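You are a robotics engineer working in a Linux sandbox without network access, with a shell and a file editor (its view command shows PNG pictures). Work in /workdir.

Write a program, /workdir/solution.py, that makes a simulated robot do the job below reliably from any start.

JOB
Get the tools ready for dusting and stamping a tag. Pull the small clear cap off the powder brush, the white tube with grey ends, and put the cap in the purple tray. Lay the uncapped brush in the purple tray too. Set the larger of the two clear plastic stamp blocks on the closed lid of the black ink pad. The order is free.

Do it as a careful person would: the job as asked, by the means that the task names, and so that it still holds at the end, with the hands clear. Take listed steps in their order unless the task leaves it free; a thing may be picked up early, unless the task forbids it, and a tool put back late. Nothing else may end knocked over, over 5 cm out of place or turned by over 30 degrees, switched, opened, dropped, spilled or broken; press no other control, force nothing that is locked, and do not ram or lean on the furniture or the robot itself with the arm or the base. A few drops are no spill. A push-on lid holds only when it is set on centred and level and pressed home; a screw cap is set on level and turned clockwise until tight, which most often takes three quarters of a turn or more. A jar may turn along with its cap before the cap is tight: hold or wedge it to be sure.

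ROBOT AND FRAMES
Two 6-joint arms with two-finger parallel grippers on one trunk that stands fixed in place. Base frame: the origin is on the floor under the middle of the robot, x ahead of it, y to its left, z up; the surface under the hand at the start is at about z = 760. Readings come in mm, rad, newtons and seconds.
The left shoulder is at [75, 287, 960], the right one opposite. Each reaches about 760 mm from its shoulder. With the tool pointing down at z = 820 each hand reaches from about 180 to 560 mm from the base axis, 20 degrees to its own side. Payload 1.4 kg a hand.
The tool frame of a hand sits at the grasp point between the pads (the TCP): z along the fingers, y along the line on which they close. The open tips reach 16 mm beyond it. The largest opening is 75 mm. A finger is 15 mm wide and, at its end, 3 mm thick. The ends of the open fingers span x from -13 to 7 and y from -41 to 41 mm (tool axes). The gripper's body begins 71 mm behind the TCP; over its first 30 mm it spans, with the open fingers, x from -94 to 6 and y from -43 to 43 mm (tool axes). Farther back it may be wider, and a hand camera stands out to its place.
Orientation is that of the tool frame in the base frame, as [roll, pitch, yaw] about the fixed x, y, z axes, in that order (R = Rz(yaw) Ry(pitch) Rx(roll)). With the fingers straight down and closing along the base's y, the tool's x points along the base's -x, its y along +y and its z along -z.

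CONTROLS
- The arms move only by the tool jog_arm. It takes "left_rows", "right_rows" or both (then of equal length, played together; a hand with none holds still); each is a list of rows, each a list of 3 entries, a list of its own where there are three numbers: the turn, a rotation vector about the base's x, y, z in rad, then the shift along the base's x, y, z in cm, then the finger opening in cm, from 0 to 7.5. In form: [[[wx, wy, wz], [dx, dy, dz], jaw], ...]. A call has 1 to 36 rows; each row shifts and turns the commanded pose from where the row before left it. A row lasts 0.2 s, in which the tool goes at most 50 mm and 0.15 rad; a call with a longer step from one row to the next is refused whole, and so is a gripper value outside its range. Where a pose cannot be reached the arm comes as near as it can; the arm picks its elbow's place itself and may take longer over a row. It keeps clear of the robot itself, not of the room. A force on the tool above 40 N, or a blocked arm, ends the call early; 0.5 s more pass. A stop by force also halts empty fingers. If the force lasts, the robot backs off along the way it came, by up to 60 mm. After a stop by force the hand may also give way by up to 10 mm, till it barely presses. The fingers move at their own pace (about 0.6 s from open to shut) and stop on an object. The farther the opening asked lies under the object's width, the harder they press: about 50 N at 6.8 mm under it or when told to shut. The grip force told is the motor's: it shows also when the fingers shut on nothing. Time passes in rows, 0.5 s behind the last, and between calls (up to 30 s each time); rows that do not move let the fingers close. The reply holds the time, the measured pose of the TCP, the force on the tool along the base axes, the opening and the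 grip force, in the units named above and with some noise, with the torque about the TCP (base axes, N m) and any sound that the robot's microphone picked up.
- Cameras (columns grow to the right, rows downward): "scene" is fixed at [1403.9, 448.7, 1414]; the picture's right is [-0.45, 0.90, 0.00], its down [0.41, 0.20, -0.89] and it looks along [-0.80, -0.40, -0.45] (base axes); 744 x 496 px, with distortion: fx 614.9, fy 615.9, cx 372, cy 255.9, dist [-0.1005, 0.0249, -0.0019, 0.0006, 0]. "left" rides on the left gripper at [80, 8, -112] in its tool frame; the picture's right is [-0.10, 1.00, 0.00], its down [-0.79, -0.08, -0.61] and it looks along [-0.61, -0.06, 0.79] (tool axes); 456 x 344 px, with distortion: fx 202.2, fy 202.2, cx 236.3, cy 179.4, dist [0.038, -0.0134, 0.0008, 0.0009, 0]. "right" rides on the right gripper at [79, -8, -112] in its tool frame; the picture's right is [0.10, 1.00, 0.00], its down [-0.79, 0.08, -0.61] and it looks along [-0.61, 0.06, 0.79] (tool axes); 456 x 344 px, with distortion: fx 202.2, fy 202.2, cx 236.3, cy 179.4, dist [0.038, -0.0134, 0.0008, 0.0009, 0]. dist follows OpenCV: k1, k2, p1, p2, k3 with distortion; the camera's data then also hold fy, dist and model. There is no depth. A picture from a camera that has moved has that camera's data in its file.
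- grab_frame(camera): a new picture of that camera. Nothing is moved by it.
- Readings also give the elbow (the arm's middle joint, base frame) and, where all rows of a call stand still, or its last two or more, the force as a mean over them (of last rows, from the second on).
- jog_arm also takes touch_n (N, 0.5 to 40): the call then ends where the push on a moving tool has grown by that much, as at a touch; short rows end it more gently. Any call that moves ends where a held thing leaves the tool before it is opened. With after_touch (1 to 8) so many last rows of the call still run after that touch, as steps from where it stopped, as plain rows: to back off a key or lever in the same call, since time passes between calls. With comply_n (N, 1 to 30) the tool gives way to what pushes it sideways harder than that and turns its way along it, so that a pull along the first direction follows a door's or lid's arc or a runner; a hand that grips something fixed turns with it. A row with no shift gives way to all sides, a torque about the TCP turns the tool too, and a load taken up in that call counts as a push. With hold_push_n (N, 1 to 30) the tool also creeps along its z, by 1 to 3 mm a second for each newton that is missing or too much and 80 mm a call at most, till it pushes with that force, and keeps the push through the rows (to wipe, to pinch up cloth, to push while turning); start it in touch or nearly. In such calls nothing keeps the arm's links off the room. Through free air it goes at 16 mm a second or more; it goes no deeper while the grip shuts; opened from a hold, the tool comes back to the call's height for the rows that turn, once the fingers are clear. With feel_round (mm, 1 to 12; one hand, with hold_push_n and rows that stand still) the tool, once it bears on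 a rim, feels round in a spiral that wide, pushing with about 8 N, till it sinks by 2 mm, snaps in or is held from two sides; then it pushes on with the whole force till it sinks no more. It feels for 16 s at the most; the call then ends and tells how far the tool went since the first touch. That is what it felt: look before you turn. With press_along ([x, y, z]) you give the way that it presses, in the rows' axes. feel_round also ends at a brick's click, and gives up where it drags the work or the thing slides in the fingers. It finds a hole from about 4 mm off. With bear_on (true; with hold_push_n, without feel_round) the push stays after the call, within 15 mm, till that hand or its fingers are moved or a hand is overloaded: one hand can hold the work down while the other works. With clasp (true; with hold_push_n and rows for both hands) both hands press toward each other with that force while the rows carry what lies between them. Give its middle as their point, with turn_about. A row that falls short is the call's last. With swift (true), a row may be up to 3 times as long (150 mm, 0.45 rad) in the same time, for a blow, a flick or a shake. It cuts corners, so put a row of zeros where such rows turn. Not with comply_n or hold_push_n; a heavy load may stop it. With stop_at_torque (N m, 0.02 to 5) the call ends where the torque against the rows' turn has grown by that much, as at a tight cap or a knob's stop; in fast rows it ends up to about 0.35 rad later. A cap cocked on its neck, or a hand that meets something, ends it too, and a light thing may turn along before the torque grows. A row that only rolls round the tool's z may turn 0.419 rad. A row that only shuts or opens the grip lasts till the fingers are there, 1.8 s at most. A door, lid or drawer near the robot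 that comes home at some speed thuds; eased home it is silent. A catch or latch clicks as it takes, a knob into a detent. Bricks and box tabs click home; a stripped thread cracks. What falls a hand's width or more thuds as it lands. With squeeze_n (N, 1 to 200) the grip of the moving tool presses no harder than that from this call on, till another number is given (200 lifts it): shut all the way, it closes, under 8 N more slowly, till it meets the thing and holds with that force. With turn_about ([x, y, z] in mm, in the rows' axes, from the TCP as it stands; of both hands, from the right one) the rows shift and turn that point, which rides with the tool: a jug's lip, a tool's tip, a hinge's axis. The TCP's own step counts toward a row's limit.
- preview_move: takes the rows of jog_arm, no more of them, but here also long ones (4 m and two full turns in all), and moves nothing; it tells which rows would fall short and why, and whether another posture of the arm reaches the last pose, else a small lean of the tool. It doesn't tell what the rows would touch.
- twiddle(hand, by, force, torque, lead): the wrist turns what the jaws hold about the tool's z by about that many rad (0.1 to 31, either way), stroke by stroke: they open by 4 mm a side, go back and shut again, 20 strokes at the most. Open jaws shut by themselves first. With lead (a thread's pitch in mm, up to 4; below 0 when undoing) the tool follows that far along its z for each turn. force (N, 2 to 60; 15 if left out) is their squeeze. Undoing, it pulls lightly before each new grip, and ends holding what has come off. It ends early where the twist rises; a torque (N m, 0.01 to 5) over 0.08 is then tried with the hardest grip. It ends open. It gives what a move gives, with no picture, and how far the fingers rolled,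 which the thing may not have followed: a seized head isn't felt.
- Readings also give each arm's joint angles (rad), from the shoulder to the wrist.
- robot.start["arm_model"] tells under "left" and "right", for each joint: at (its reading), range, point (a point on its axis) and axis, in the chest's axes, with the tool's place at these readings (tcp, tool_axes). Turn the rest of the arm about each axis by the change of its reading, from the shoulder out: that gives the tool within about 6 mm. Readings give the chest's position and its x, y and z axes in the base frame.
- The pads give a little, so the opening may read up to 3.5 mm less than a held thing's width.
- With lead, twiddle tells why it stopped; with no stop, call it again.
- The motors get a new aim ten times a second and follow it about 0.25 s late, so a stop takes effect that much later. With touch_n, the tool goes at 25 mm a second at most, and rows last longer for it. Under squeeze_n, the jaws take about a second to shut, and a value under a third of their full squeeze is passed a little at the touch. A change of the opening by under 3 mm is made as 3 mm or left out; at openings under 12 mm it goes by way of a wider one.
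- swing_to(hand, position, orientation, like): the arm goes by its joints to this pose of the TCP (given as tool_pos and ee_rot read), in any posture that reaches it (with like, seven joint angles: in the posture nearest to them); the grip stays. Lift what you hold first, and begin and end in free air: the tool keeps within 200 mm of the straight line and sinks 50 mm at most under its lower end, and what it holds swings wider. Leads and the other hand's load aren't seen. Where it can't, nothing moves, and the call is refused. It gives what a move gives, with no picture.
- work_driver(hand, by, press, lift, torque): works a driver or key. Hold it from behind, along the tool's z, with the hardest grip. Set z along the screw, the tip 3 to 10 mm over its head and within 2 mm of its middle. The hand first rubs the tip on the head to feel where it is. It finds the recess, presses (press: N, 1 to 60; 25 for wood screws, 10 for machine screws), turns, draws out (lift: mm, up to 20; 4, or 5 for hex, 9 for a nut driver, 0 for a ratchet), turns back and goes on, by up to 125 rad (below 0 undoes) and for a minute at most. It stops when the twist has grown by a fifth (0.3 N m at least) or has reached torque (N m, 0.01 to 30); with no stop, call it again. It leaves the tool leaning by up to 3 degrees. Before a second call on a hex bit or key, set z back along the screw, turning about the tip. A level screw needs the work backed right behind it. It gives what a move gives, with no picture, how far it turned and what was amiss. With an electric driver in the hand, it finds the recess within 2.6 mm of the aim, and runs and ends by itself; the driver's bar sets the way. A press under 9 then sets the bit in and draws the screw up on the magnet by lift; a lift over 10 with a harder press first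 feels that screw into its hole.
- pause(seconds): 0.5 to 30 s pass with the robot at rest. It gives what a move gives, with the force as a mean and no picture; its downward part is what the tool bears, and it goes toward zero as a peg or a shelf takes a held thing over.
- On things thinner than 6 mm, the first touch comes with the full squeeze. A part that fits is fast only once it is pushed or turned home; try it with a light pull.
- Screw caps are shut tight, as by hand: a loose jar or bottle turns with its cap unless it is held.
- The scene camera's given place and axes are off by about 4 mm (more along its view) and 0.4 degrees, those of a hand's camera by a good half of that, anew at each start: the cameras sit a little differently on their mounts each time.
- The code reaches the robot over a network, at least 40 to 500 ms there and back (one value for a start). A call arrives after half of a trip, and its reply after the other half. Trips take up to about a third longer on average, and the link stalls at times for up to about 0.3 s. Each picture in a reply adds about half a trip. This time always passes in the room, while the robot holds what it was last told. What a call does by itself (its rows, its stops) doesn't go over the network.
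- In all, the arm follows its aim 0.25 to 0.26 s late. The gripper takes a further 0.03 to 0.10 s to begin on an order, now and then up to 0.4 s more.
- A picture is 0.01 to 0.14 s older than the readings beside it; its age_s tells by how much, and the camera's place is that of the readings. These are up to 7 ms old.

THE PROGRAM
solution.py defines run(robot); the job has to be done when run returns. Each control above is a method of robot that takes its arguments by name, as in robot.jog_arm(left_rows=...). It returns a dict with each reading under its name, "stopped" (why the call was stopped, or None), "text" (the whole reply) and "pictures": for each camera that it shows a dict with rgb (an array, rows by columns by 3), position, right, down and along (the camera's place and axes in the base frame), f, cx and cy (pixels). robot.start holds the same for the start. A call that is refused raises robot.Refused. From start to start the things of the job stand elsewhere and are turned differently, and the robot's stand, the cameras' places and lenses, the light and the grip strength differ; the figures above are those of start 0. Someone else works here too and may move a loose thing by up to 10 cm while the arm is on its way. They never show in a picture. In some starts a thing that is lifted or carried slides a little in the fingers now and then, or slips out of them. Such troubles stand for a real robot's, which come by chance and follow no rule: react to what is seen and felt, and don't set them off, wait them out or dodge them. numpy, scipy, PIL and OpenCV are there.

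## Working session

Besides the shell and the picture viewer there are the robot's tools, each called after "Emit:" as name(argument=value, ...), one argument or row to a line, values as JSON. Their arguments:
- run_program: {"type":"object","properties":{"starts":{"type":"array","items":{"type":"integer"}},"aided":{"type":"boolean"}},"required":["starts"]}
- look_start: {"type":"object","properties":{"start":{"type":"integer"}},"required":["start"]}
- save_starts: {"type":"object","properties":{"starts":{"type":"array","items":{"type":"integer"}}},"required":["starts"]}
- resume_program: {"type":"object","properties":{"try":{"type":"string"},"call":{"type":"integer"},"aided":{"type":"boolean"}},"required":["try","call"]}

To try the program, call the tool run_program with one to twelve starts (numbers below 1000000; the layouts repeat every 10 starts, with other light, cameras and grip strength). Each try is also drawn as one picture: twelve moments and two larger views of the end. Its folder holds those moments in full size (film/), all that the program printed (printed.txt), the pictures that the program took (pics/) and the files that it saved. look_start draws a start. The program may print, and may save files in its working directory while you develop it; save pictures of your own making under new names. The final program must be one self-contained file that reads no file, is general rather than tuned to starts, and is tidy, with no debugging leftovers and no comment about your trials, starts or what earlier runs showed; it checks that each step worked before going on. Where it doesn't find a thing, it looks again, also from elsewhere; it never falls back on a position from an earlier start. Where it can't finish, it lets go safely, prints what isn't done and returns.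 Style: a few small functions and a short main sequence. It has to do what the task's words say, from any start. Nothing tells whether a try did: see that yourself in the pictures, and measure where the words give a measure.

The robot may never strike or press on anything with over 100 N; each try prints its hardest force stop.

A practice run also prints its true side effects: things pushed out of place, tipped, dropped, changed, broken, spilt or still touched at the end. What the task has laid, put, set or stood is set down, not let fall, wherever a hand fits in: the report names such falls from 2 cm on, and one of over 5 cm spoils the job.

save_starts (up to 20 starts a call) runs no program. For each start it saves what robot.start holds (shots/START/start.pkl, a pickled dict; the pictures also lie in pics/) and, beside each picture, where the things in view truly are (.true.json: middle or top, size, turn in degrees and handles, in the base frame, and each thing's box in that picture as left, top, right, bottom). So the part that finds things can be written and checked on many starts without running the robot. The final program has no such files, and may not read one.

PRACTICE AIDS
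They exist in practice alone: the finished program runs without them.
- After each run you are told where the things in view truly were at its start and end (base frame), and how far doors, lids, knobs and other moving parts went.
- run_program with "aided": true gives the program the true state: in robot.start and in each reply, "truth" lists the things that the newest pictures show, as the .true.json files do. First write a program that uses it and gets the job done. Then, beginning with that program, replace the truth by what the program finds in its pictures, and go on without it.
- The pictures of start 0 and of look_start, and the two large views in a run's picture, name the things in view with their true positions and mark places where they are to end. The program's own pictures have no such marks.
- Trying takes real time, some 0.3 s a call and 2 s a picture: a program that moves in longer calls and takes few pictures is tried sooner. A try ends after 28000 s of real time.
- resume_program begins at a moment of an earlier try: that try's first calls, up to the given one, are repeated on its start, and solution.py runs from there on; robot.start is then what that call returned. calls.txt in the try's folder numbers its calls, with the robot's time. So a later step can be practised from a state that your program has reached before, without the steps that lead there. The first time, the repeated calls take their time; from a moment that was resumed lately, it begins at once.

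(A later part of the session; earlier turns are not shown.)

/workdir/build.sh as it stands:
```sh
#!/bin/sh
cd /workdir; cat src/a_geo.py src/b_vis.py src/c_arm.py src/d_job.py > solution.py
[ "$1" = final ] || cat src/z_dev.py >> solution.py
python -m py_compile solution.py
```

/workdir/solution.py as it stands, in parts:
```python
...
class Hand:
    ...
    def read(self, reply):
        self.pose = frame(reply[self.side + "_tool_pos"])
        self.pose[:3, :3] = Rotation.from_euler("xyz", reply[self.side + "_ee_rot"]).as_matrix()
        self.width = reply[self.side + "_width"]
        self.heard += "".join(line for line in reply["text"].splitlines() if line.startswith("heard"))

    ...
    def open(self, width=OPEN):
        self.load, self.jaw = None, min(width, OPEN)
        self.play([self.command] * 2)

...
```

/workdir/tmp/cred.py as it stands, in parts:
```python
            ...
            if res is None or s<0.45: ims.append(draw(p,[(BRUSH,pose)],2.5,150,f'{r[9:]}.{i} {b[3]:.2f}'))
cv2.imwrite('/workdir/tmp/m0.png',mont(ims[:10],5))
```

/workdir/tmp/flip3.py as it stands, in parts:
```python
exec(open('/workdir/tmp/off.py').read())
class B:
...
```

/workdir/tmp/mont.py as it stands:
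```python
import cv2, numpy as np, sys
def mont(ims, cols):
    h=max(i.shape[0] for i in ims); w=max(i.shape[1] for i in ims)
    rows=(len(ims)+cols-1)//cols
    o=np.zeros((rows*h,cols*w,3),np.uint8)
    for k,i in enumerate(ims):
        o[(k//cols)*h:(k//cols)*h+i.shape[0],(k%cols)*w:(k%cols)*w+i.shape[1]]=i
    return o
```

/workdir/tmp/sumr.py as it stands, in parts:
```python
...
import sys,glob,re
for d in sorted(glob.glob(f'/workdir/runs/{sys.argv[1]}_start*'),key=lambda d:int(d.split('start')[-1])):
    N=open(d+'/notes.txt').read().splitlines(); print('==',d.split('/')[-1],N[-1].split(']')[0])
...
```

Emit:
run_program(
  starts=[110,111,112,113,114,115,116,117,118,119],
  aided=false,
)

```text
start 110: the program ran to its end; ended at 209 s after 147 calls; force stops 0; side effects: none; picture: runs/029_start110/film.png
truly, at the start (base frame, mm): anti-static powder brush middle [472.0, -137.0, 776.0], turned -143.0 degrees; powder tray top [607.0, 162.0, 763.0], turned 83.0 degrees; large clear stamp middle [394.0, -18.0, 766.0], turned 178.0 degrees; ink pad lid middle [290.0, -191.0, 772.0], turned -135.0 degrees; watermark ink pad middle [290.0, -191.0, 767.0], turned -135.0 degrees; brush cap middle [494.0, -187.0, 774.0], turned -143.0 degrees; heat tool switch middle [531.0, -357.0, 792.0], turned to -0.0 degrees (shut 0.0, open -22.0); heat tool middle [539.0, -397.0, 792.0], turned -35.0 degrees; powder tray middle [607.0, 162.0, 770.0], turned 83.0 degrees; cross-lock tweezers middle [507.0, -493.0, 770.0], turned -51.0 degrees; tweezer arm middle [489.0, -485.0, 768.0], turned to -0.0 degrees (shut 0.0, open 4.0); wire stand middle [593.0, -435.0, 773.0], turned to -0.0 degrees (shut 0.0, open 62.0); right powder box latch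 middle [712.0, -239.0, 811.0], turned to -0.0 degrees (shut 0.0, open 100.0); craft mat middle [672.0, -318.0, 761.0], turned -135.0 degrees; powder box lid middle [741.0, -151.0, 815.0], turned -108.0 degrees; embossing powder box middle [741.0, -151.0, 789.0], turned -108.0 degrees
truly, at the end (base frame, mm): anti-static powder brush middle [630.0, 159.0, 779.0], turned 142.0 degrees; powder tray top [607.0, 158.0, 763.0], turned 84.0 degrees; large clear stamp middle [287.0, -190.0, 784.0], turned -160.0 degrees; ink pad lid middle [290.0, -191.0, 772.0], turned -135.0 degrees; watermark ink pad middle [290.0, -191.0, 767.0], turned -135.0 degrees; heat tool switch middle [531.0, -357.0, 792.0], turned to -0.0 degrees (shut 0.0, open -22.0); heat tool middle [539.0, -397.0, 792.0], turned -35.0 degrees; tweezer arm middle [489.0, -485.0, 768.0], turned to -0.0 degrees (shut 0.0, open 4.0); cross-lock tweezers middle [507.0, -493.0, 770.0], turned -51.0 degrees; heat tool cord middle [399.0, -616.0, 768.0]; gel pen middle [162.0, -621.0, 764.0], turned -137.0 degrees; wire stand middle [593.0, -435.0, 773.0], turned to -0.0 degrees (shut 0.0, open 62.0); gel pen middle [226.0, -705.0, 764.0], turned -128.0 degrees; card strip middle [35.0, -672.0, 760.0], turned -132.0 degrees; card strip middle [81.0, -718.0, 760.0], turned -137.0 degrees; powder tray middle [607.0, 158.0, 770.0], turned 84.0 degrees
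truly, parts that move: heat tool switch turns from 0 (shut) to -22 (open) degrees: -0 at the start, -0 to -0 on the way, -0 at the end; tweezer arm turns from 0 (shut) to 4 (open) degrees: -0 at the start, -0 to -0 on the way, -0 at the end; wire stand turns from 0 (shut) to 62 (open) degrees: -0 at the start, -0 to -0 on the way, -0 at the end; right powder box latch turns from 0 (shut) to 100 (open) degrees: -0 at the start, -0 to -0 on the way, -0 at the end; left powder box latch turns from 0 (shut) to 100 (open) degrees: -0 at the start, -0 to -0 on the way, -0 at the end

start 111: the program ran to its end; ended at 218 s after 160 calls; force stops 0; side effects: none; picture: runs/029_start111/film.png
truly, at the start (base frame, mm): anti-static powder brush middle [542.0, -137.0, 776.0], turned -143.0 degrees; powder tray top [682.0, 103.0, 763.0], turned 21.0 degrees; large clear stamp middle [257.0, -128.0, 766.0], turned -96.0 degrees; ink pad lid middle [361.0, -191.0, 772.0], turned -135.0 degrees; gel pen middle [233.0, -621.0, 764.0], turned -137.0 degrees; gel pen middle [296.0, -704.0, 764.0], turned -128.0 degrees; card strip middle [106.0, -672.0, 760.0], turned -132.0 degrees; card strip middle [152.0, -718.0, 760.0], turned -137.0 degrees; heat tool cord middle [470.0, -616.0, 768.0]; watermark ink pad middle [361.0, -191.0, 767.0], turned -135.0 degrees; tweezer arm middle [560.0, -485.0, 768.0], turned to -0.0 degrees (shut 0.0, open 4.0); cross-lock tweezers middle [577.0, -493.0, 770.0], turned -51.0 degrees; punch lever middle [318.0, -855.0, 818.0], turned to -0.0 degrees (shut 0.0, open 18.0); circle punch middle [317.0, -854.0, 785.0], turned 135.0 degrees; heat tool middle [610.0, -397.0, 792.0], turned -35.0 degrees; heat tool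 switch middle [602.0, -357.0, 792.0], turned to -0.0 degrees (shut 0.0, open -22.0)
truly, at the end (base frame, mm): anti-static powder brush middle [686.0, 76.0, 779.0], turned -125.0 degrees; powder tray top [682.0, 103.0, 763.0], turned 21.0 degrees; large clear stamp middle [354.0, -189.0, 784.0], turned -103.0 degrees; ink pad lid middle [356.0, -188.0, 772.0], turned -136.0 degrees; watermark ink pad middle [356.0, -188.0, 767.0], turned -136.0 degrees; gel pen middle [233.0, -621.0, 764.0], turned -137.0 degrees; heat tool cord middle [470.0, -616.0, 768.0]; tweezer arm middle [560.0, -485.0, 768.0], turned to -0.0 degrees (shut 0.0, open 4.0); cross-lock tweezers middle [577.0, -493.0, 770.0], turned -51.0 degrees; heat tool middle [610.0, -397.0, 792.0], turned -35.0 degrees; heat tool switch middle [602.0, -357.0, 792.0], turned to -0.0 degrees (shut 0.0, open -22.0); gel pen middle [296.0, -704.0, 764.0], turned -128.0 degrees; card strip middle [106.0, -672.0, 760.0], turned -132.0 degrees; card strip middle [152.0, -718.0, 760.0], turned -137.0 degrees; wire stand middle [663.0, -435.0, 773.0], turned to -0.0 degrees (shut 0.0, open 62.0)
truly, parts that move: tweezer arm turns from 0 (shut) to 4 (open) degrees: -0 at the start, -0 to -0 on the way, -0 at the end; punch lever turns from 0 (shut) to 18 (open) degrees: -0 at the start, -0 to -0 on the way, -0 at the end; heat tool switch turns from 0 (shut) to -22 (open) degrees: -0 at the start, -0 to -0 on the way, -0 at the end; wire stand turns from 0 (shut) to 62 (open) degrees: -0 at the start, -0 to -0 on the way, -0 at the end; right powder box latch turns from 0 (shut) to 100 (open) degrees: -0 at the start, -0 to -0 on the way, -0 at the end; left powder box latch turns from 0 (shut) to 100 (open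) degrees: -0 at the start, -0 to -0 on the way, -0 at the end

start 112: the program ran to its end; ended at 255 s after 171 calls; force stops 0; side effects: none; picture: runs/029_start112/film.png
truly, at the start (base frame, mm): anti-static powder brush middle [542.0, -137.0, 776.0], turned -143.0 degrees; powder tray top [636.0, 232.0, 763.0], turned 42.0 degrees; large clear stamp middle [397.0, -76.0, 766.0], turned 100.0 degrees; ink pad lid middle [361.0, -191.0, 772.0], turned -135.0 degrees; watermark ink pad middle [361.0, -191.0, 767.0], turned -135.0 degrees; brush cap middle [565.0, -187.0, 774.0], turned -143.0 degrees; heat tool switch middle [602.0, -357.0, 792.0], turned to -0.0 degrees (shut 0.0, open -22.0); heat tool middle [610.0, -397.0, 792.0], turned -35.0 degrees; powder tray middle [636.0, 232.0, 770.0], turned 42.0 degrees; cross-lock tweezers middle [577.0, -493.0, 770.0], turned -51.0 degrees; tweezer arm middle [560.0, -485.0, 768.0], turned to -0.0 degrees (shut 0.0, open 4.0)
truly, at the end (base frame, mm): anti-static powder brush middle [653.0, 227.0, 779.0], turned -58.0 degrees; powder tray top [636.0, 236.0, 763.0], turned 41.0 degrees; large clear stamp middle [359.0, -192.0, 784.0], turned 104.0 degrees; ink pad lid middle [361.0, -188.0, 772.0], turned -135.0 degrees; watermark ink pad middle [361.0, -188.0, 767.0], turned -135.0 degrees; gel pen middle [233.0, -621.0, 764.0], turned -137.0 degrees; tweezer arm middle [560.0, -485.0, 768.0], turned to -0.0 degrees (shut 0.0, open 4.0); heat tool cord middle [470.0, -616.0, 768.0]; cross-lock tweezers middle [577.0, -493.0, 770.0], turned -51.0 degrees; heat tool middle [610.0, -397.0, 792.0], turned -35.0 degrees; gel pen middle [296.0, -705.0, 764.0], turned -128.0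 degrees; brush cap middle [581.0, 224.0, 778.0], turned -47.0 degrees; powder tray middle [636.0, 236.0, 770.0], turned 41.0 degrees
truly, parts that move: heat tool switch turns from 0 (shut) to -22 (open) degrees: -0 at the start, -0 to -0 on the way, -0 at the end; tweezer arm turns from 0 (shut) to 4 (open) degrees: -0 at the start, -0 to -0 on the way, -0 at the end; right powder box latch turns from 0 (shut) to 100 (open) degrees: -0 at the start, -0 to -0 on the way, -0 at the end; left powder box latch turns from 0 (shut) to 100 (open) degrees: -0 at the start, -0 to -0 on the way, -0 at the end; wire stand turns from 0 (shut) to 62 (open) degrees: -0 at the start, -0 to -0 on the way, -0 at the end

start 113: the program ran to its end; ended at 229 s after 154 calls; force stops 0; side effects: none; picture: runs/029_start113/film.png
truly, at the start (base frame, mm): anti-static powder brush middle [472.0, -137.0, 776.0], turned -143.0 degrees; powder tray top [532.0, 168.0, 763.0], turned -21.0 degrees; large clear stamp middle [369.0, 47.0, 766.0], turned -142.0 degrees; ink pad lid middle [290.0, -191.0, 772.0], turned -135.0 degrees; gel pen middle [162.0, -621.0, 764.0], turned -137.0 degrees; heat tool cord middle [399.0, -616.0, 768.0]; tweezer arm middle [489.0, -485.0, 768.0], turned to -0.0 degrees (shut 0.0, open 4.0); powder tray middle [532.0, 168.0, 770.0], turned -21.0 degrees; cross-lock tweezers middle [507.0, -493.0, 770.0], turned -51.0 degrees; gel pen middle [226.0, -704.0, 764.0], turned -128.0 degrees; heat tool middle [539.0, -397.0, 792.0], turned -35.0 degrees; heat tool switch middle [531.0, -357.0, 792.0], turned to -0.0 degrees (shut 0.0, open -22.0); watermark ink pad middle [290.0, -191.0, 767.0], turned -135.0 degrees;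 card strip middle [35.0, -672.0, 760.0], turned -132.0 degrees; card strip middle [81.0, -718.0, 760.0], turned -137.0 degrees; wire stand middle [593.0, -435.0, 773.0], turned to -0.0 degrees (shut 0.0, open 62.0)
truly, at the end (base frame, mm): anti-static powder brush middle [527.0, 165.0, 779.0], turned 79.0 degrees; powder tray top [532.0, 168.0, 763.0], turned -21.0 degrees; large clear stamp middle [287.0, -190.0, 784.0], turned -145.0 degrees; ink pad lid middle [290.0, -191.0, 772.0], turned -135.0 degrees; watermark ink pad middle [290.0, -191.0, 767.0], turned -135.0 degrees; tweezer arm middle [489.0, -485.0, 768.0], turned to -0.0 degrees (shut 0.0, open 4.0); heat tool middle [539.0, -397.0, 792.0], turned -35.0 degrees; heat tool switch middle [531.0, -357.0, 792.0], turned to -0.0 degrees (shut 0.0, open -22.0); cross-lock tweezers middle [507.0, -493.0, 770.0], turned -51.0 degrees; gel pen middle [162.0, -621.0, 764.0], turned -137.0 degrees; heat tool cord middle [399.0, -616.0, 768.0]; brush cap middle [492.0, 204.0, 778.0], turned -78.0 degrees; wire stand middle [593.0, -435.0, 773.0], turned to -0.0 degrees (shut 0.0, open 62.0); gel pen middle [226.0, -704.0, 764.0], turned -128.0 degrees; powder tray middle [532.0, 168.0, 770.0], turned -21.0 degrees; card strip middle [35.0, -672.0, 760.0], turned -132.0 degrees
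truly, parts that move: tweezer arm turns from 0 (shut) to 4 (open) degrees: -0 at the start, -0 to -0 on the way, -0 at the end; heat tool switch turns from 0 (shut) to -22 (open) degrees: -0 at the start, -0 to -0 on the way, -0 at the end; wire stand turns from 0 (shut) to 62 (open) degrees: -0 at the start, -0 to -0 on the way, -0 at the end; left powder box latch turns from 0 (shut) to 100 (open) degrees: -0 at the start, -0 to -0 on the way, -0 at the end; right powder box latch turns from 0 (shut) to 100 (open) degrees: -0 at the start, -0 to -0 on the way, -0 at the end

start 114: the program ran to its end; ended at 208 s after 147 calls; force stops 0; side effects: none; picture: runs/029_start114/film.png
truly, at the start (base frame, mm): anti-static powder brush middle [542.0, -66.0, 776.0], turned -143.0 degrees; powder tray top [662.0, 228.0, 763.0], turned 59.0 degrees; large clear stamp middle [392.0, 82.0, 766.0], turned 131.0 degrees; ink pad lid middle [361.0, -120.0, 772.0], turned -135.0 degrees; gel pen middle [233.0, -550.0, 764.0], turned -137.0 degrees; gel pen middle [296.0, -634.0, 764.0], turned -128.0 degrees; heat tool cord middle [470.0, -545.0, 768.0]; card strip middle [106.0, -601.0, 760.0], turned -132.0 degrees; card strip middle [152.0, -647.0, 760.0], turned -137.0 degrees; tweezer arm middle [560.0, -414.0, 768.0], turned to -0.0 degrees (shut 0.0, open 4.0); cross-lock tweezers middle [577.0, -422.0, 770.0], turned -51.0 degrees; watermark ink pad middle [361.0, -120.0, 767.0], turned -135.0 degrees; heat tool middle [610.0, -326.0, 792.0], turned -35.0 degrees; punch lever middle [318.0, -785.0, 818.0], turned to -0.0 degrees (shut 0.0, open 18.0); heat tool switch middle [602.0, -286.0, 792.0], turned to -0.0 degrees (shut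 0.0, open -22.0); circle punch middle [317.0, -784.0, 785.0], turned 135.0 degrees
truly, at the end (base frame, mm): anti-static powder brush middle [668.0, 216.0, 779.0], turned -42.0 degrees; powder tray top [660.0, 230.0, 763.0], turned 58.0 degrees; large clear stamp middle [357.0, -121.0, 784.0], turned 134.0 degrees; ink pad lid middle [361.0, -120.0, 772.0], turned -135.0 degrees; gel pen middle [233.0, -550.0, 764.0], turned -137.0 degrees; heat tool cord middle [470.0, -545.0, 768.0]; gel pen middle [296.0, -634.0, 764.0], turned -128.0 degrees; watermark ink pad middle [361.0, -120.0, 767.0], turned -135.0 degrees; card strip middle [106.0, -601.0, 760.0], turned -132.0 degrees; tweezer arm middle [560.0, -414.0, 768.0], turned to -0.0 degrees (shut 0.0, open 4.0); cross-lock tweezers middle [577.0, -422.0, 770.0], turned -51.0 degrees; card strip middle [152.0, -647.0, 760.0], turned -137.0 degrees; heat tool middle [610.0, -326.0, 792.0], turned -35.0 degrees; heat tool switch middle [602.0, -286.0, 792.0], turned to -0.0 degrees (shut 0.0, open -22.0); wire stand middle [663.0, -364.0, 773.0], turned to -0.0 degrees (shut 0.0, open 62.0); punch lever middle [318.0, -785.0, 818.0], turned to -0.0 degrees (shut 0.0, open 18.0)
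truly, parts that move: tweezer arm turns from 0 (shut) to 4 (open) degrees: -0 at the start, -0 to -0 on the way, -0 at the end; punch lever turns from 0 (shut) to 18 (open) degrees: -0 at the start, -0 to -0 on the way, -0 at the end; heat tool switch turns from 0 (shut) to -22 (open) degrees: -0 at the start, -0 to -0 on the way, -0 at the end; wire stand turns from 0 (shut) to 62 (open) degrees: -0 at the start, -0 to -0 on the way, -0 at the end; right powder box latch turns from 0 (shut) to 100 (open) degrees: -0 at the start, -0 to -0 on the way, -0 at the end; left powder box latch turns from 0 (shut) to 100 (open) degrees: -0 at the start, -0 to -0 on the way, -0 at the end

start 115: the program ran to its end; ended at 192 s after 144 calls; force stops 0; side effects: none; picture: runs/029_start115/film.png
truly, at the start (base frame, mm): anti-static powder brush middle [472.0, -66.0, 776.0], turned -143.0 degrees; powder tray top [540.0, 130.0, 763.0], turned 162.0 degrees; large clear stamp middle [267.0, 26.0, 766.0], turned -31.0 degrees; ink pad lid middle [290.0, -120.0, 772.0], turned -135.0 degrees; watermark ink pad middle [290.0, -120.0, 767.0], turned -135.0 degrees; brush cap middle [494.0, -116.0, 774.0], turned -143.0 degrees; powder tray middle [540.0, 130.0, 770.0], turned 162.0 degrees; heat tool switch middle [531.0, -286.0, 792.0], turned to -0.0 degrees (shut 0.0, open -22.0); heat tool middle [539.0, -326.0, 792.0], turned -35.0 degrees; cross-lock tweezers middle [507.0, -422.0, 770.0], turned -51.0 degrees; tweezer arm middle [489.0, -414.0, 768.0], turned to -0.0 degrees (shut 0.0, open 4.0); wire stand middle [593.0, -364.0, 773.0], turned to -0.0 degrees (shut 0.0, open 62.0); right powder box latch middle [712.0, -168.0, 811.0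], turned to -0.0 degrees (shut 0.0, open 100.0); craft mat middle [672.0, -247.0, 761.0], turned -135.0 degrees
truly, at the end (base frame, mm): anti-static powder brush middle [543.0, 144.0, 779.0], turned 96.0 degrees; powder tray top [540.0, 130.0, 763.0], turned 162.0 degrees; large clear stamp middle [293.0, -123.0, 784.0], turned -28.0 degrees; ink pad lid middle [294.0, -121.0, 772.0], turned -135.0 degrees; gel pen middle [162.0, -550.0, 764.0], turned -137.0 degrees; heat tool cord middle [399.0, -545.0, 768.0]; tweezer arm middle [489.0, -414.0, 768.0], turned to -0.0 degrees (shut 0.0, open 4.0); cross-lock tweezers middle [507.0, -422.0, 770.0], turned -51.0 degrees; heat tool middle [539.0, -326.0, 792.0], turned -35.0 degrees; watermark ink pad middle [294.0, -121.0, 767.0], turned -135.0 degrees; heat tool switch middle [531.0, -286.0, 792.0], turned to -0.0 degrees (shut 0.0, open -22.0); gel pen middle [226.0, -634.0, 764.0], turned -128.0 degrees; wire stand middle [593.0, -364.0, 773.0], turned to -0.0 degrees (shut 0.0, open 62.0); card strip middle [35.0, -601.0, 760.0], turned -132.0 degrees; card strip middle [81.0, -647.0, 760.0], turned -137.0 degrees; brush cap middle [486.0, 121.0, 778.0], turned -91.0 degrees
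truly, parts that move: heat tool switch turns from 0 (shut) to -22 (open) degrees: -0 at the start, -0 to -0 on the way, -0 at the end; tweezer arm turns from 0 (shut) to 4 (open) degrees: -0 at the start, -0 to -0 on the way, -0 at the end; wire stand turns from 0 (shut) to 62 (open) degrees: -0 at the start, -0 to -0 on the way, -0 at the end; right powder box latch turns from 0 (shut) to 100 (open) degrees: -0 at the start, -0 to -0 on the way, -0 at the end; left powder box latch turns from 0 (shut) to 100 (open) degrees: -0 at the start, -0 to -0 on the way, -0 at the end

start 116: the program ran to its end; ended at 205 s after 154 calls; force stops 0; side effects: none; picture: runs/029_start116/film.png
truly, at the start (base frame, mm): anti-static powder brush middle [507.0, -102.0, 776.0], turned -143.0 degrees; powder tray top [589.0, 244.0, 763.0], turned -159.0 degrees; large clear stamp middle [366.0, 47.0, 766.0], turned 91.0 degrees; ink pad lid middle [325.0, -155.0, 772.0], turned -135.0 degrees; gel pen middle [197.0, -585.0, 764.0], turned -137.0 degrees; heat tool cord middle [434.0, -581.0, 768.0]; gel pen middle [261.0, -669.0, 764.0], turned -128.0 degrees; tweezer arm middle [525.0, -450.0, 768.0], turned to -0.0 degrees (shut 0.0, open 4.0); cross-lock tweezers middle [542.0, -458.0, 770.0], turned -51.0 degrees; card strip middle [71.0, -636.0, 760.0], turned -132.0 degrees; card strip middle [117.0, -682.0, 760.0], turned -137.0 degrees; heat tool middle [575.0, -362.0, 792.0], turned -35.0 degrees; watermark ink pad middle [325.0, -155.0, 767.0], turned -135.0 degrees; heat tool switch middle [566.0, -321.0, 792.0], turned to -0.0 degrees (shut 0.0, open -22.0); powder tray middle [589.0, 244.0, 770.0], turned -159.0 degrees; punch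 lever middle [283.0, -820.0, 818.0], turned to -0.0 degrees (shut 0.0, open 18.0)
truly, at the end (base frame, mm): anti-static powder brush middle [575.0, 262.0, 779.0], turned 122.0 degrees; powder tray top [590.0, 244.0, 763.0], turned -159.0 degrees; large clear stamp middle [321.0, -153.0, 784.0], turned 101.0 degrees; ink pad lid middle [325.0, -154.0, 772.0], turned -135.0 degrees; gel pen middle [197.0, -585.0, 764.0], turned -137.0 degrees; watermark ink pad middle [325.0, -154.0, 767.0], turned -135.0 degrees; heat tool cord middle [434.0, -581.0, 768.0]; tweezer arm middle [525.0, -450.0, 768.0], turned to -0.0 degrees (shut 0.0, open 4.0); cross-lock tweezers middle [542.0, -458.0, 770.0], turned -51.0 degrees; heat tool middle [575.0, -362.0, 792.0], turned -35.0 degrees; heat tool switch middle [566.0, -321.0, 792.0], turned to -0.0 degrees (shut 0.0, open -22.0); gel pen middle [261.0, -669.0, 764.0], turned -128.0 degrees; brush cap middle [551.0, 202.0, 778.0], turned -62.0 degrees; card strip middle [71.0, -636.0, 760.0], turned -132.0 degrees; card strip middle [117.0, -682.0, 760.0], turned -137.0 degrees; powder tray middle [590.0, 244.0, 770.0], turned -159.0 degrees
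truly, parts that move: tweezer arm turns from 0 (shut) to 4 (open) degrees: -0 at the start, -0 to -0 on the way, -0 at the end; heat tool switch turns from 0 (shut) to -22 (open) degrees: -0 at the start, -0 to -0 on the way, -0 at the end; punch lever turns from 0 (shut) to 18 (open) degrees: -0 at the start, -0 to -0 on the way, -0 at the end; left powder box latch turns from 0 (shut) to 100 (open) degrees: -0 at the start, -0 to -0 on the way, -0 at the end; wire stand turns from 0 (shut) to 62 (open) degrees: -0 at the start, -0 to -0 on the way, -0 at the end; right powder box latch turns from 0 (shut) to 100 (open) degrees: -0 at the start, -0 to -0 on the way, -0 at the end

start 117: the program ran to its end; ended at 279 s after 160 calls; force stops 0; side effects: none; picture: runs/029_start117/film.png
truly, at the start (base frame, mm): anti-static powder brush middle [507.0, -173.0, 776.0], turned -143.0 degrees; powder tray top [655.0, 92.0, 763.0], turned -116.0 degrees; large clear stamp middle [237.0, -139.0, 766.0], turned 121.0 degrees; ink pad lid middle [325.0, -226.0, 772.0], turned -135.0 degrees; watermark ink pad middle [325.0, -226.0, 767.0], turned -135.0 degrees; brush cap middle [529.0, -222.0, 774.0], turned -143.0 degrees; heat tool switch middle [566.0, -392.0, 792.0], turned to -0.0 degrees (shut 0.0, open -22.0); heat tool middle [575.0, -432.0, 792.0], turned -35.0 degrees; powder tray middle [655.0, 92.0, 770.0], turned -116.0 degrees; cross-lock tweezers middle [542.0, -528.0, 770.0], turned -51.0 degrees; tweezer arm middle [525.0, -520.0, 768.0], turned to -0.0 degrees (shut 0.0, open 4.0)
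truly, at the end (base frame, mm): anti-static powder brush middle [684.0, 71.0, 779.0], turned -54.0 degrees; powder tray top [662.0, 90.0, 763.0], turned -116.0 degrees; large clear stamp middle [324.0, -224.0, 784.0], turned 116.0 degrees; ink pad lid middle [325.0, -226.0, 772.0], turned -135.0 degrees; watermark ink pad middle [325.0, -226.0, 767.0], turned -135.0 degrees; heat tool switch middle [566.0, -392.0, 792.0], turned to -0.0 degrees (shut 0.0, open -22.0); heat tool middle [575.0, -432.0, 792.0], turned -35.0 degrees; gel pen middle [197.0, -656.0, 764.0], turned -137.0 degrees; heat tool cord middle [434.0, -651.0, 768.0]; gel pen middle [261.0, -740.0, 764.0], turned -128.0 degrees; card strip middle [71.0, -707.0, 760.0], turned -132.0 degrees; card strip middle [117.0, -753.0, 760.0], turned -137.0 degrees
truly, parts that move: heat tool switch turns from 0 (shut) to -22 (open) degrees: -0 at the start, -0 to -0 on the way, -0 at the end; tweezer arm turns from 0 (shut) to 4 (open) degrees: -0 at the start, -0 to -0 on the way, -0 at the end; wire stand turns from 0 (shut) to 62 (open) degrees: -0 at the start, -0 to -0 on the way, -0 at the end; right powder box latch turns from 0 (shut) to 100 (open) degrees: -0 at the start, -0 to -0 on the way, -0 at the end; left powder box latch turns from 0 (shut) to 100 (open) degrees: -0 at the start, -0 to -0 on the way, -0 at the end

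start 118: the program ran to its end; ended at 215 s after 149 calls; force stops 0; side effects: none; picture: runs/029_start118/film.png
truly, at the start (base frame, mm): anti-static powder brush middle [507.0, -102.0, 776.0], turned -143.0 degrees; powder tray top [517.0, 173.0, 763.0], turned 125.0 degrees; large clear stamp middle [254.0, -90.0, 766.0], turned -107.0 degrees; ink pad lid middle [325.0, -156.0, 772.0], turned -135.0 degrees; watermark ink pad middle [325.0, -156.0, 767.0], turned -135.0 degrees; brush cap middle [529.0, -152.0, 774.0], turned -143.0 degrees; powder tray middle [517.0, 173.0, 770.0], turned 125.0 degrees; heat tool switch middle [566.0, -322.0, 792.0], turned to -0.0 degrees (shut 0.0, open -22.0); heat tool middle [575.0, -362.0, 792.0], turned -35.0 degrees; cross-lock tweezers middle [542.0, -458.0, 770.0], turned -51.0 degrees; tweezer arm middle [525.0, -450.0, 768.0], turned to -0.0 degrees (shut 0.0, open 4.0)
truly, at the end (base frame, mm): anti-static powder brush middle [508.0, 164.0, 779.0], turned -120.0 degrees; powder tray top [518.0, 173.0, 763.0], turned 125.0 degrees; large clear stamp middle [328.0, -156.0, 784.0], turned -95.0 degrees; ink pad lid middle [326.0, -157.0, 772.0], turned -135.0 degrees; gel pen middle [197.0, -585.0, 764.0], turned -137.0 degrees; watermark ink pad middle [326.0, -157.0, 767.0], turned -135.0 degrees; heat tool cord middle [434.0, -581.0, 768.0]; tweezer arm middle [525.0, -450.0, 768.0], turned to -0.0 degrees (shut 0.0, open 4.0); cross-lock tweezers middle [542.0, -458.0, 770.0], turned -51.0 degrees; heat tool middle [575.0, -362.0, 792.0], turned -35.0 degrees; heat tool switch middle [566.0, -322.0, 792.0], turned to -0.0 degrees (shut 0.0, open -22.0); gel pen middle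 [261.0, -669.0, 764.0], turned -128.0 degrees; powder tray middle [518.0, 173.0, 770.0], turned 125.0 degrees; card strip middle [71.0, -636.0, 760.0], turned -132.0 degrees; card strip middle [117.0, -682.0, 760.0], turned -137.0 degrees; wire stand middle [628.0, -400.0, 773.0], turned to -0.0 degrees (shut 0.0, open 62.0)
truly, parts that move: heat tool switch turns from 0 (shut) to -22 (open) degrees: -0 at the start, -0 to -0 on the way, -0 at the end; tweezer arm turns from 0 (shut) to 4 (open) degrees: -0 at the start, -0 to -0 on the way, -0 at the end; wire stand turns from 0 (shut) to 62 (open) degrees: -0 at the start, -0 to -0 on the way, -0 at the end; right powder box latch turns from 0 (shut) to 100 (open) degrees: -0 at the start, -0 to -0 on the way, -0 at the end; left powder box latch turns from 0 (shut) to 100 (open) degrees: -0 at the start, -0 to -0 on the way, -0 at the end

start 119: the program ran to its end; ended at 275 s after 159 calls; force stops 0; side effects: none; picture: runs/029_start119/film.png
truly, at the start (base frame, mm): anti-static powder brush middle [472.0, -137.0, 776.0], turned -143.0 degrees; powder tray top [626.0, 128.0, 763.0], turned -145.0 degrees; large clear stamp middle [386.0, 28.0, 766.0], turned 72.0 degrees; ink pad lid middle [290.0, -191.0, 772.0], turned -135.0 degrees; gel pen middle [162.0, -621.0, 764.0], turned -137.0 degrees; heat tool cord middle [399.0, -616.0, 768.0]; gel pen middle [226.0, -704.0, 764.0], turned -128.0 degrees; tweezer arm middle [489.0, -485.0, 768.0], turned to -0.0 degrees (shut 0.0, open 4.0); cross-lock tweezers middle [507.0, -493.0, 770.0], turned -51.0 degrees; heat tool middle [539.0, -397.0, 792.0], turned -35.0 degrees; card strip middle [35.0, -672.0, 760.0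], turned -132.0 degrees; heat tool switch middle [531.0, -357.0, 792.0], turned to -0.0 degrees (shut 0.0, open -22.0); card strip middle [81.0, -718.0, 760.0], turned -137.0 degrees; watermark ink pad middle [290.0, -191.0, 767.0], turned -135.0 degrees; powder tray middle [626.0, 128.0, 770.0], turned -145.0 degrees; wire stand middle [593.0, -435.0, 773.0], turned to -0.0 degrees (shut 0.0, open 62.0)
truly, at the end (base frame, mm): anti-static powder brush middle [628.0, 111.0, 779.0], turned 154.0 degrees; powder tray top [622.0, 128.0, 763.0], turned -144.0 degrees; large clear stamp middle [281.0, -191.0, 784.0], turned 71.0 degrees; ink pad lid middle [290.0, -191.0, 772.0], turned -135.0 degrees; watermark ink pad middle [290.0, -191.0, 767.0], turned -135.0 degrees; tweezer arm middle [489.0, -485.0, 768.0], turned to -0.0 degrees (shut 0.0, open 4.0); cross-lock tweezers middle [507.0, -493.0, 770.0], turned -51.0 degrees; heat tool middle [539.0, -397.0, 792.0], turned -35.0 degrees; heat tool switch middle [531.0, -357.0, 792.0], turned to -0.0 degrees (shut 0.0, open -22.0); gel pen middle [162.0, -621.0, 764.0], turned -137.0 degrees; heat tool cord middle [399.0, -616.0, 768.0]; wire stand middle [593.0, -435.0, 773.0], turned to -0.0 degrees (shut 0.0, open 62.0); gel pen middle [226.0, -704.0, 764.0], turned -128.0 degrees; card strip middle [35.0, -672.0, 760.0], turned -132.0 degrees; card strip middle [81.0, -718.0, 760.0], turned -137.0 degrees; brush cap middle [572.0, 112.0, 778.0], turned -28.0 degrees
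truly, parts that move: tweezer arm turns from 0 (shut) to 4 (open) degrees: -0 at the start, -0 to -0 on the way, -0 at the end; heat tool switch turns from 0 (shut) to -22 (open) degrees: -0 at the start, -0 to -0 on the way, -0 at the end; wire stand turns from 0 (shut) to 62 (open) degrees: -0 at the start, -0 to -0 on the way, -0 at the end; punch lever turns from 0 (shut) to 18 (open) degrees: -0 at the start, -0 to -0 on the way, -0 at the end; left powder box latch turns from 0 (shut) to 100 (open) degrees: -0 at the start, -0 to -0 on the way, -0 at the end; right powder box latch turns from 0 (shut) to 100 (open) degrees: -0 at the start, -0 to -0 on the way, -0 at the end
```

```bash
cd /workdir && cat > tmp/last.py <<'E'
"""python tmp/last.py NNN : the last left-hand picture of each try of a run"""
import sys, glob, cv2; sys.path.insert(0,'/workdir/tmp')
from mont import mont
ims=[]
for d in sorted(glob.glob(f'/workdir/runs/{sys.argv[1]}_start*')):
    f=sorted(glob.glob(d+'/pics/*left*.png')+glob.glob(d+'/pics/*left*.jpg'))[-1]
    im=cv2.resize(cv2.imread(f),None,fx=0.85,fy=0.85,interpolation=cv2.INTER_AREA); cv2.putText(im,d.split('/')[-1]+' '+f.split('/')[-1],(3,285),0,0.5,(0,255,255),1); ims.append(im)
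cv2.imwrite('/workdir/tmp/m0.png',mont(ims,5 if len(ims)<=10 else 4))
E
python tmp/last.py 029; ls runs/029_start110/pics | tail -4; grep -h "LIES" runs/029_*/notes.txt | cut -d']' -f2- | sort | awk '{print}' | head -40
```

```text
160_left.json
160_left.png
172_left.json
172_left.png
 LIES brush True [[-57.0, -26.0, 2.0], [53.0, -22.0, 2.0]]
 LIES brush True [[-59.0, 3.0, 2.0], [51.0, 7.0, 2.0]]
 LIES brush True [[-61.0, -15.0, 2.0], [49.0, -13.0, 2.0]]
 LIES brush True [[52.0, -35.0, 2.0], [-57.0, -23.0, 2.0]]
 LIES brush True [[53.0, -15.0, 2.0], [-57.0, -20.0, 2.0]]
 LIES brush True [[55.0, -20.0, 2.0], [-55.0, -12.0, 2.0]]
 LIES brush True [[55.0, -29.0, 2.0], [-55.0, -25.0, 2.0]]
 LIES brush True [[55.0, 25.0, 2.0], [-55.0, 19.0, 2.0]]
 LIES brush True [[59.0, 13.0, 2.0], [-51.0, 13.0, 2.0]]
 LIES brush True [[68.0, -18.0, 2.0], [-42.0, -19.0, 2.0]]
 LIES cap True [[-32.0, 8.0, -3.0]]
 LIES cap True [[-49.0, 14.0, -3.0]]
 LIES cap True [[-49.0, 22.0, -3.0]]
 LIES cap True [[-49.0, 36.0, -3.0]]
 LIES cap True [[-52.0, -31.0, -3.0]]
 LIES cap True [[-55.0, 18.0, -3.0]]
 LIES cap True [[-63.0, -23.0, -3.0]]
 LIES cap True [[-65.0, 11.0, -3.0]]
 LIES cap True [[48.0, -19.0, -3.0]]
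 LIES cap True [[49.0, 32.0, -3.0]]
 LIES large stamp True [[-0.0, 3.0, -2.0]]
 LIES large stamp True [[-1.0, 0.0, -2.0]]
 LIES large stamp True [[-1.0, 0.0, -2.0]]
 LIES large stamp True [[-2.0, 1.0, -2.0]]
 LIES large stamp True [[-3.0, -2.0, -2.0]]
 LIES large stamp True [[-3.0, 3.0, -2.0]]
 LIES large stamp True [[-6.0, 4.0, -2.0]]
 LIES large stamp True [[1.0, 1.0, -2.0]]
 LIES large stamp True [[2.0, -1.0, -2.0]]
 LIES large stamp True [[2.0, 1.0, -2.0]]
```

View /workdir/tmp/m0.png

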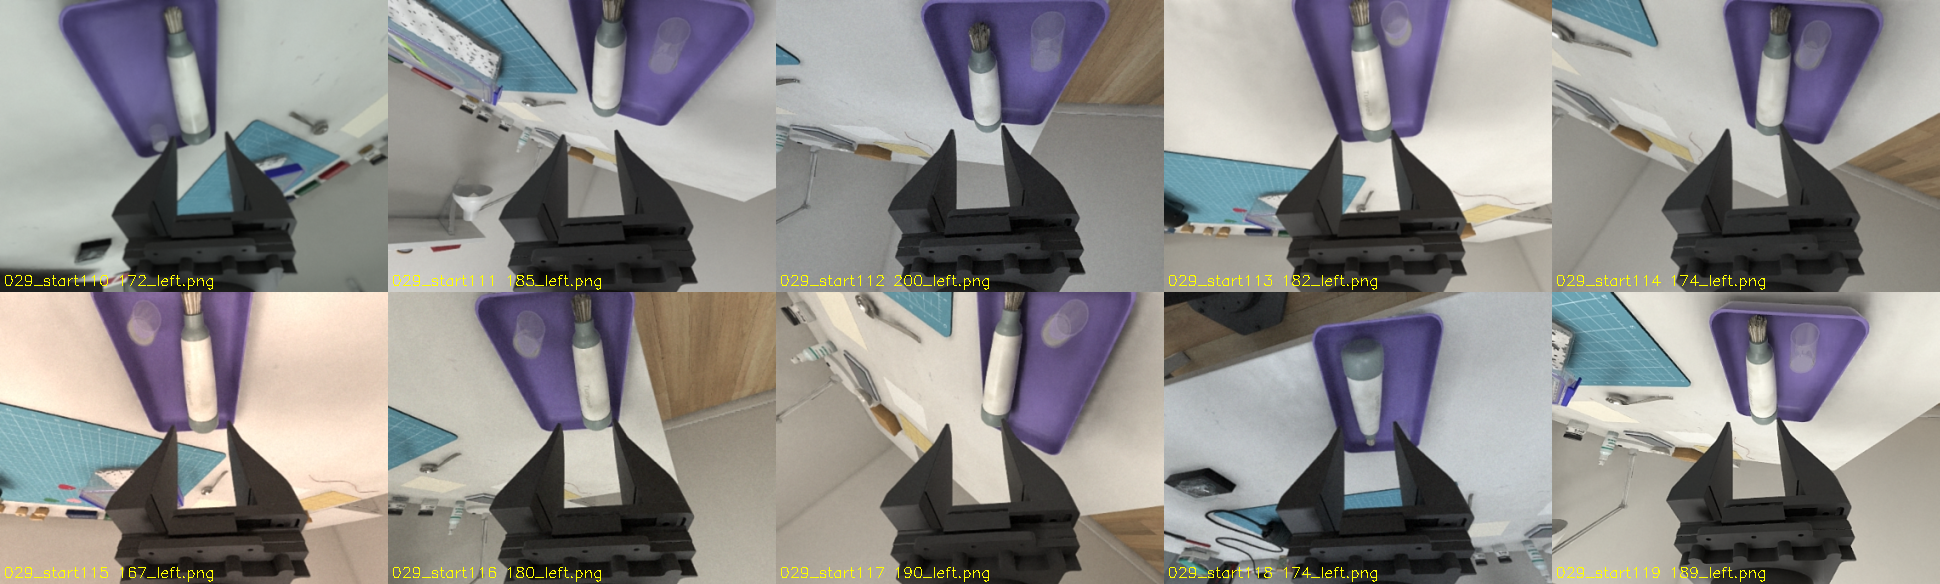

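```bash
cd /workdir && grep -n -i "cap" runs/029_start118/notes.txt | cut -c1-160; ls runs/029_start118/film; python tmp/show.py 029_start118 "[-10,-9,-8,-3,-2,-1]" 3 m0 1.3
```

```text
35:[64 t96 p15] grip left cap 20.2
42:[89 t127 p19] search left cap [582. 126. 767.] 0.53 [  9.9 -14.4  -4. ]
43:[89 t127 p19] LIES cap True [[-63.0, -23.0, -3.0]]
00_0s.png
01_14s.png
02_26s.png
03_43s.png
04_56s.png
05_85s.png
06_96s.png
07_117s.png
08_133s.png
09_166s.png
10_184s.png
11_215s.png
28
```

View /workdir/tmp/m0.png

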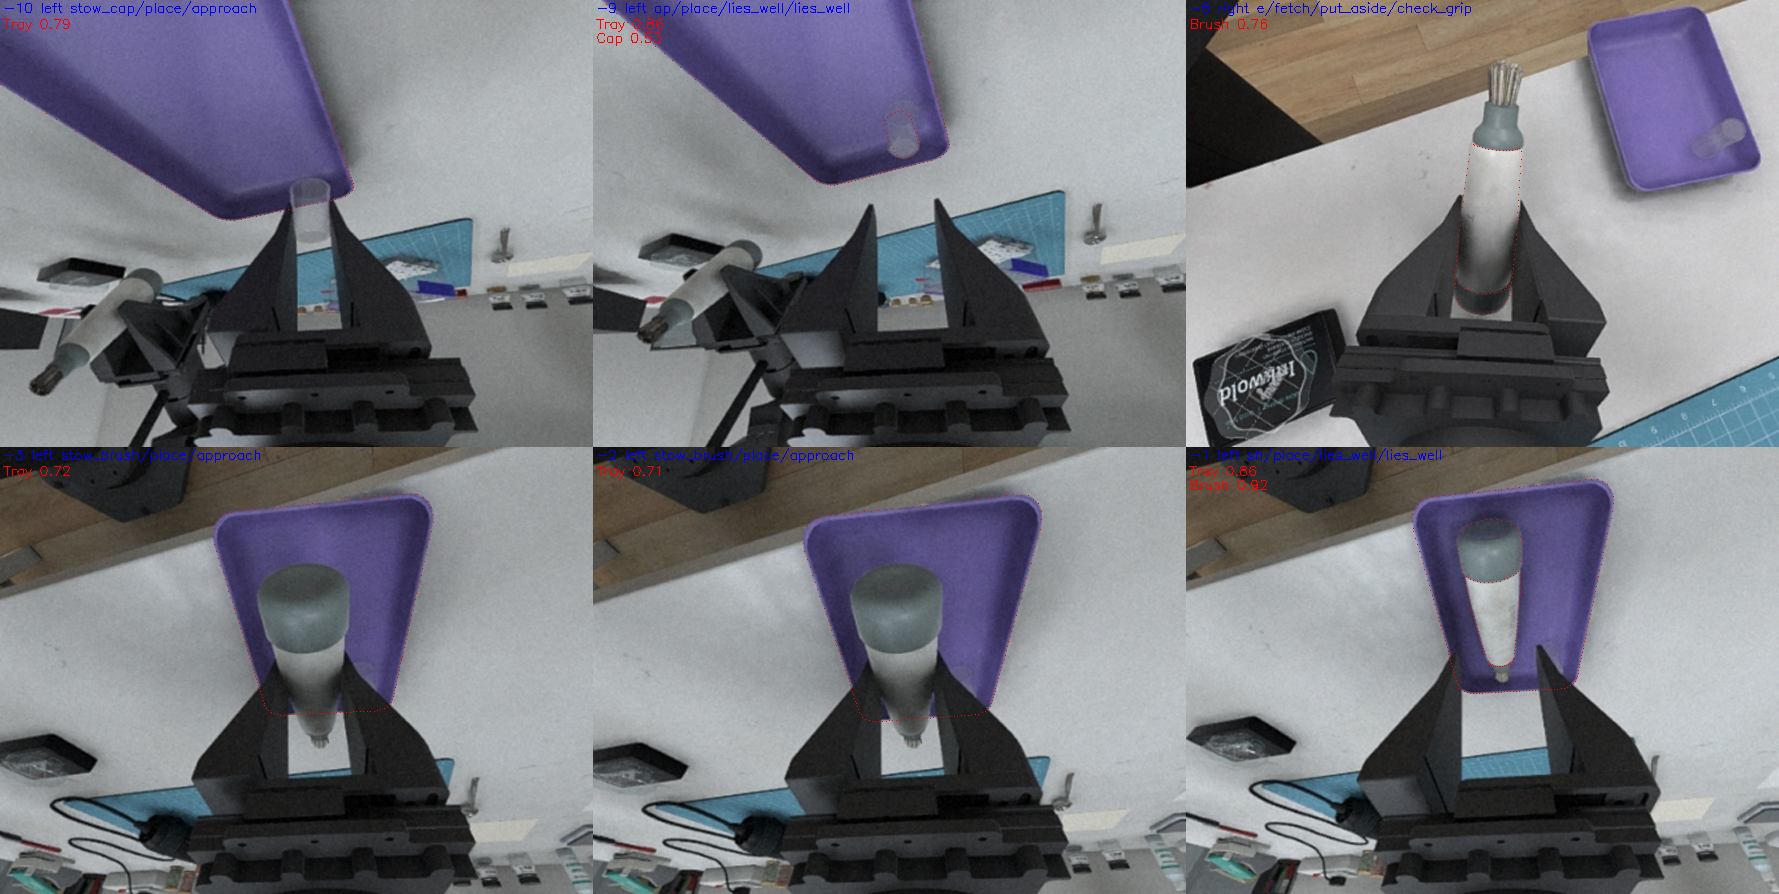

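View /workdir/runs/029_start118/film.png

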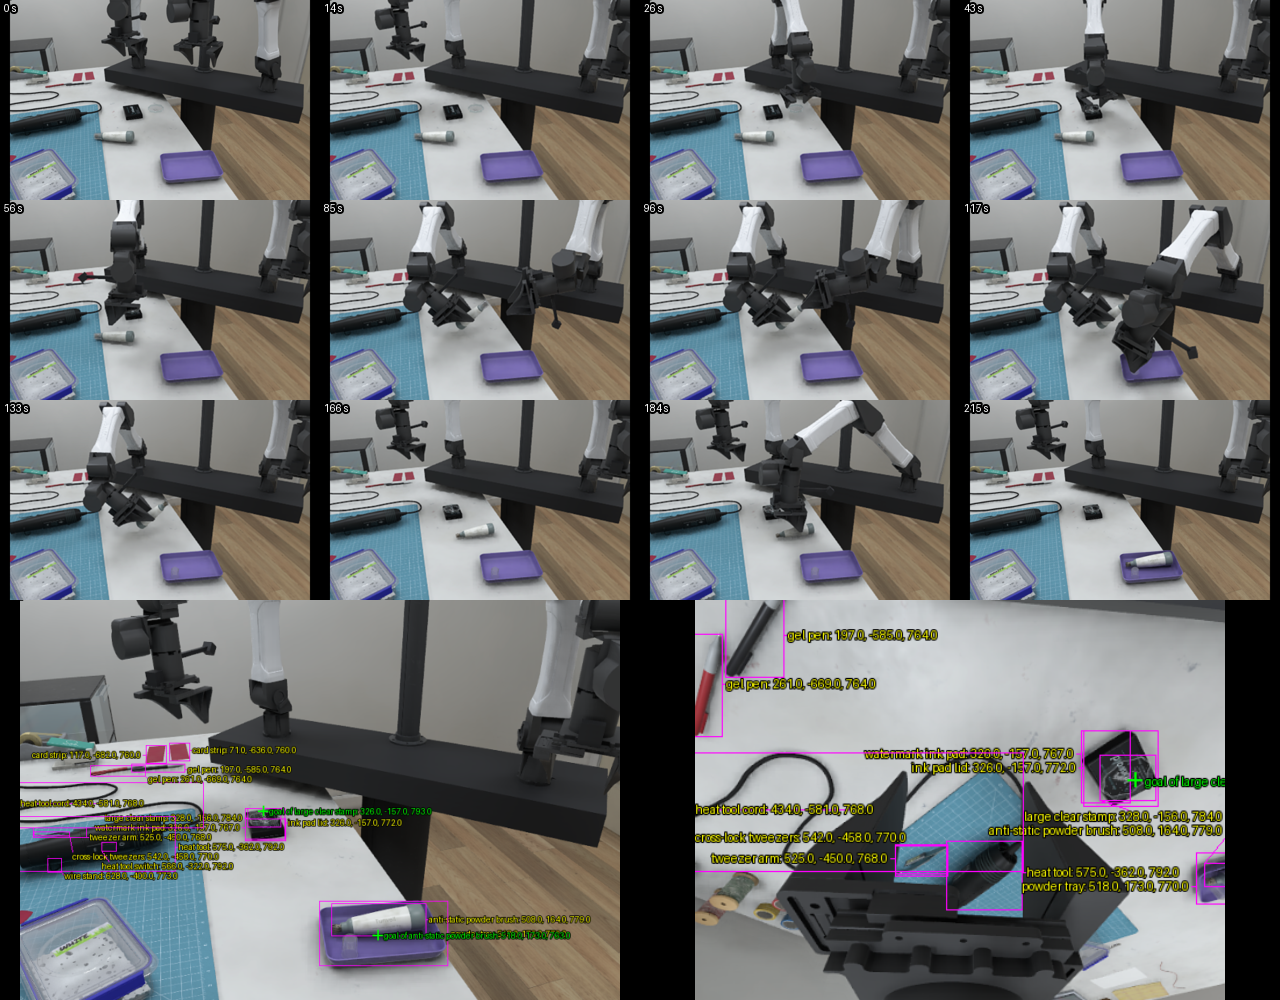

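```bash
cd /workdir && ./build.sh final && wc -l solution.py && md5sum solution.py && grep -n -i -E "truth|pickle|open\(\"|debug|start [0-9]|trial|TODO|import " solution.py; python - <<'E'
import ast
src=open('/workdir/solution.py').read(); t=ast.parse(src)
names=[n.id for n in ast.walk(t) if isinstance(n,ast.Name) and isinstance(n.ctx,ast.Load)]+[n.attr for n in ast.walk(t) if isinstance(n,ast.Attribute) and isinstance(n.ctx,ast.Load)]
defs=[n.name for n in ast.walk(t) if isinstance(n,(ast.FunctionDef,ast.ClassDef))]+[n.id for n in ast.walk(t) if isinstance(n,ast.Name) and isinstance(n.ctx,ast.Store)]+[a.asname or a.name for n in ast.walk(t) if isinstance(n,(ast.Import,ast.ImportFrom)) for a in n.names]
print('unused:',sorted({d for d in defs if d not in names}))
print('longest functions:',sorted(((n.end_lineno-n.lineno+1,n.name) for n in ast.walk(t) if isinstance(n,ast.FunctionDef)),reverse=True)[:5])
E
```

```text
1050 solution.py
d446ac228b75ddf9e61f0d9cc65fd30c  solution.py
6:from collections import namedtuple
7:from itertools import product
8:from operator import itemgetter
10:import cv2
11:import numpy as np
12:from numpy.linalg import inv, norm
13:from scipy.optimize import least_squares
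14:from scipy.spatial import ConvexHull
15:from scipy.spatial.transform import Rotation
unused: ['_', '__init__', 'run']
longest functions: [(20, 'stamp_at_pad'), (20, 'guesses'), (19, '__init__'), (18, 'approach'), (17, 'refit')]
```

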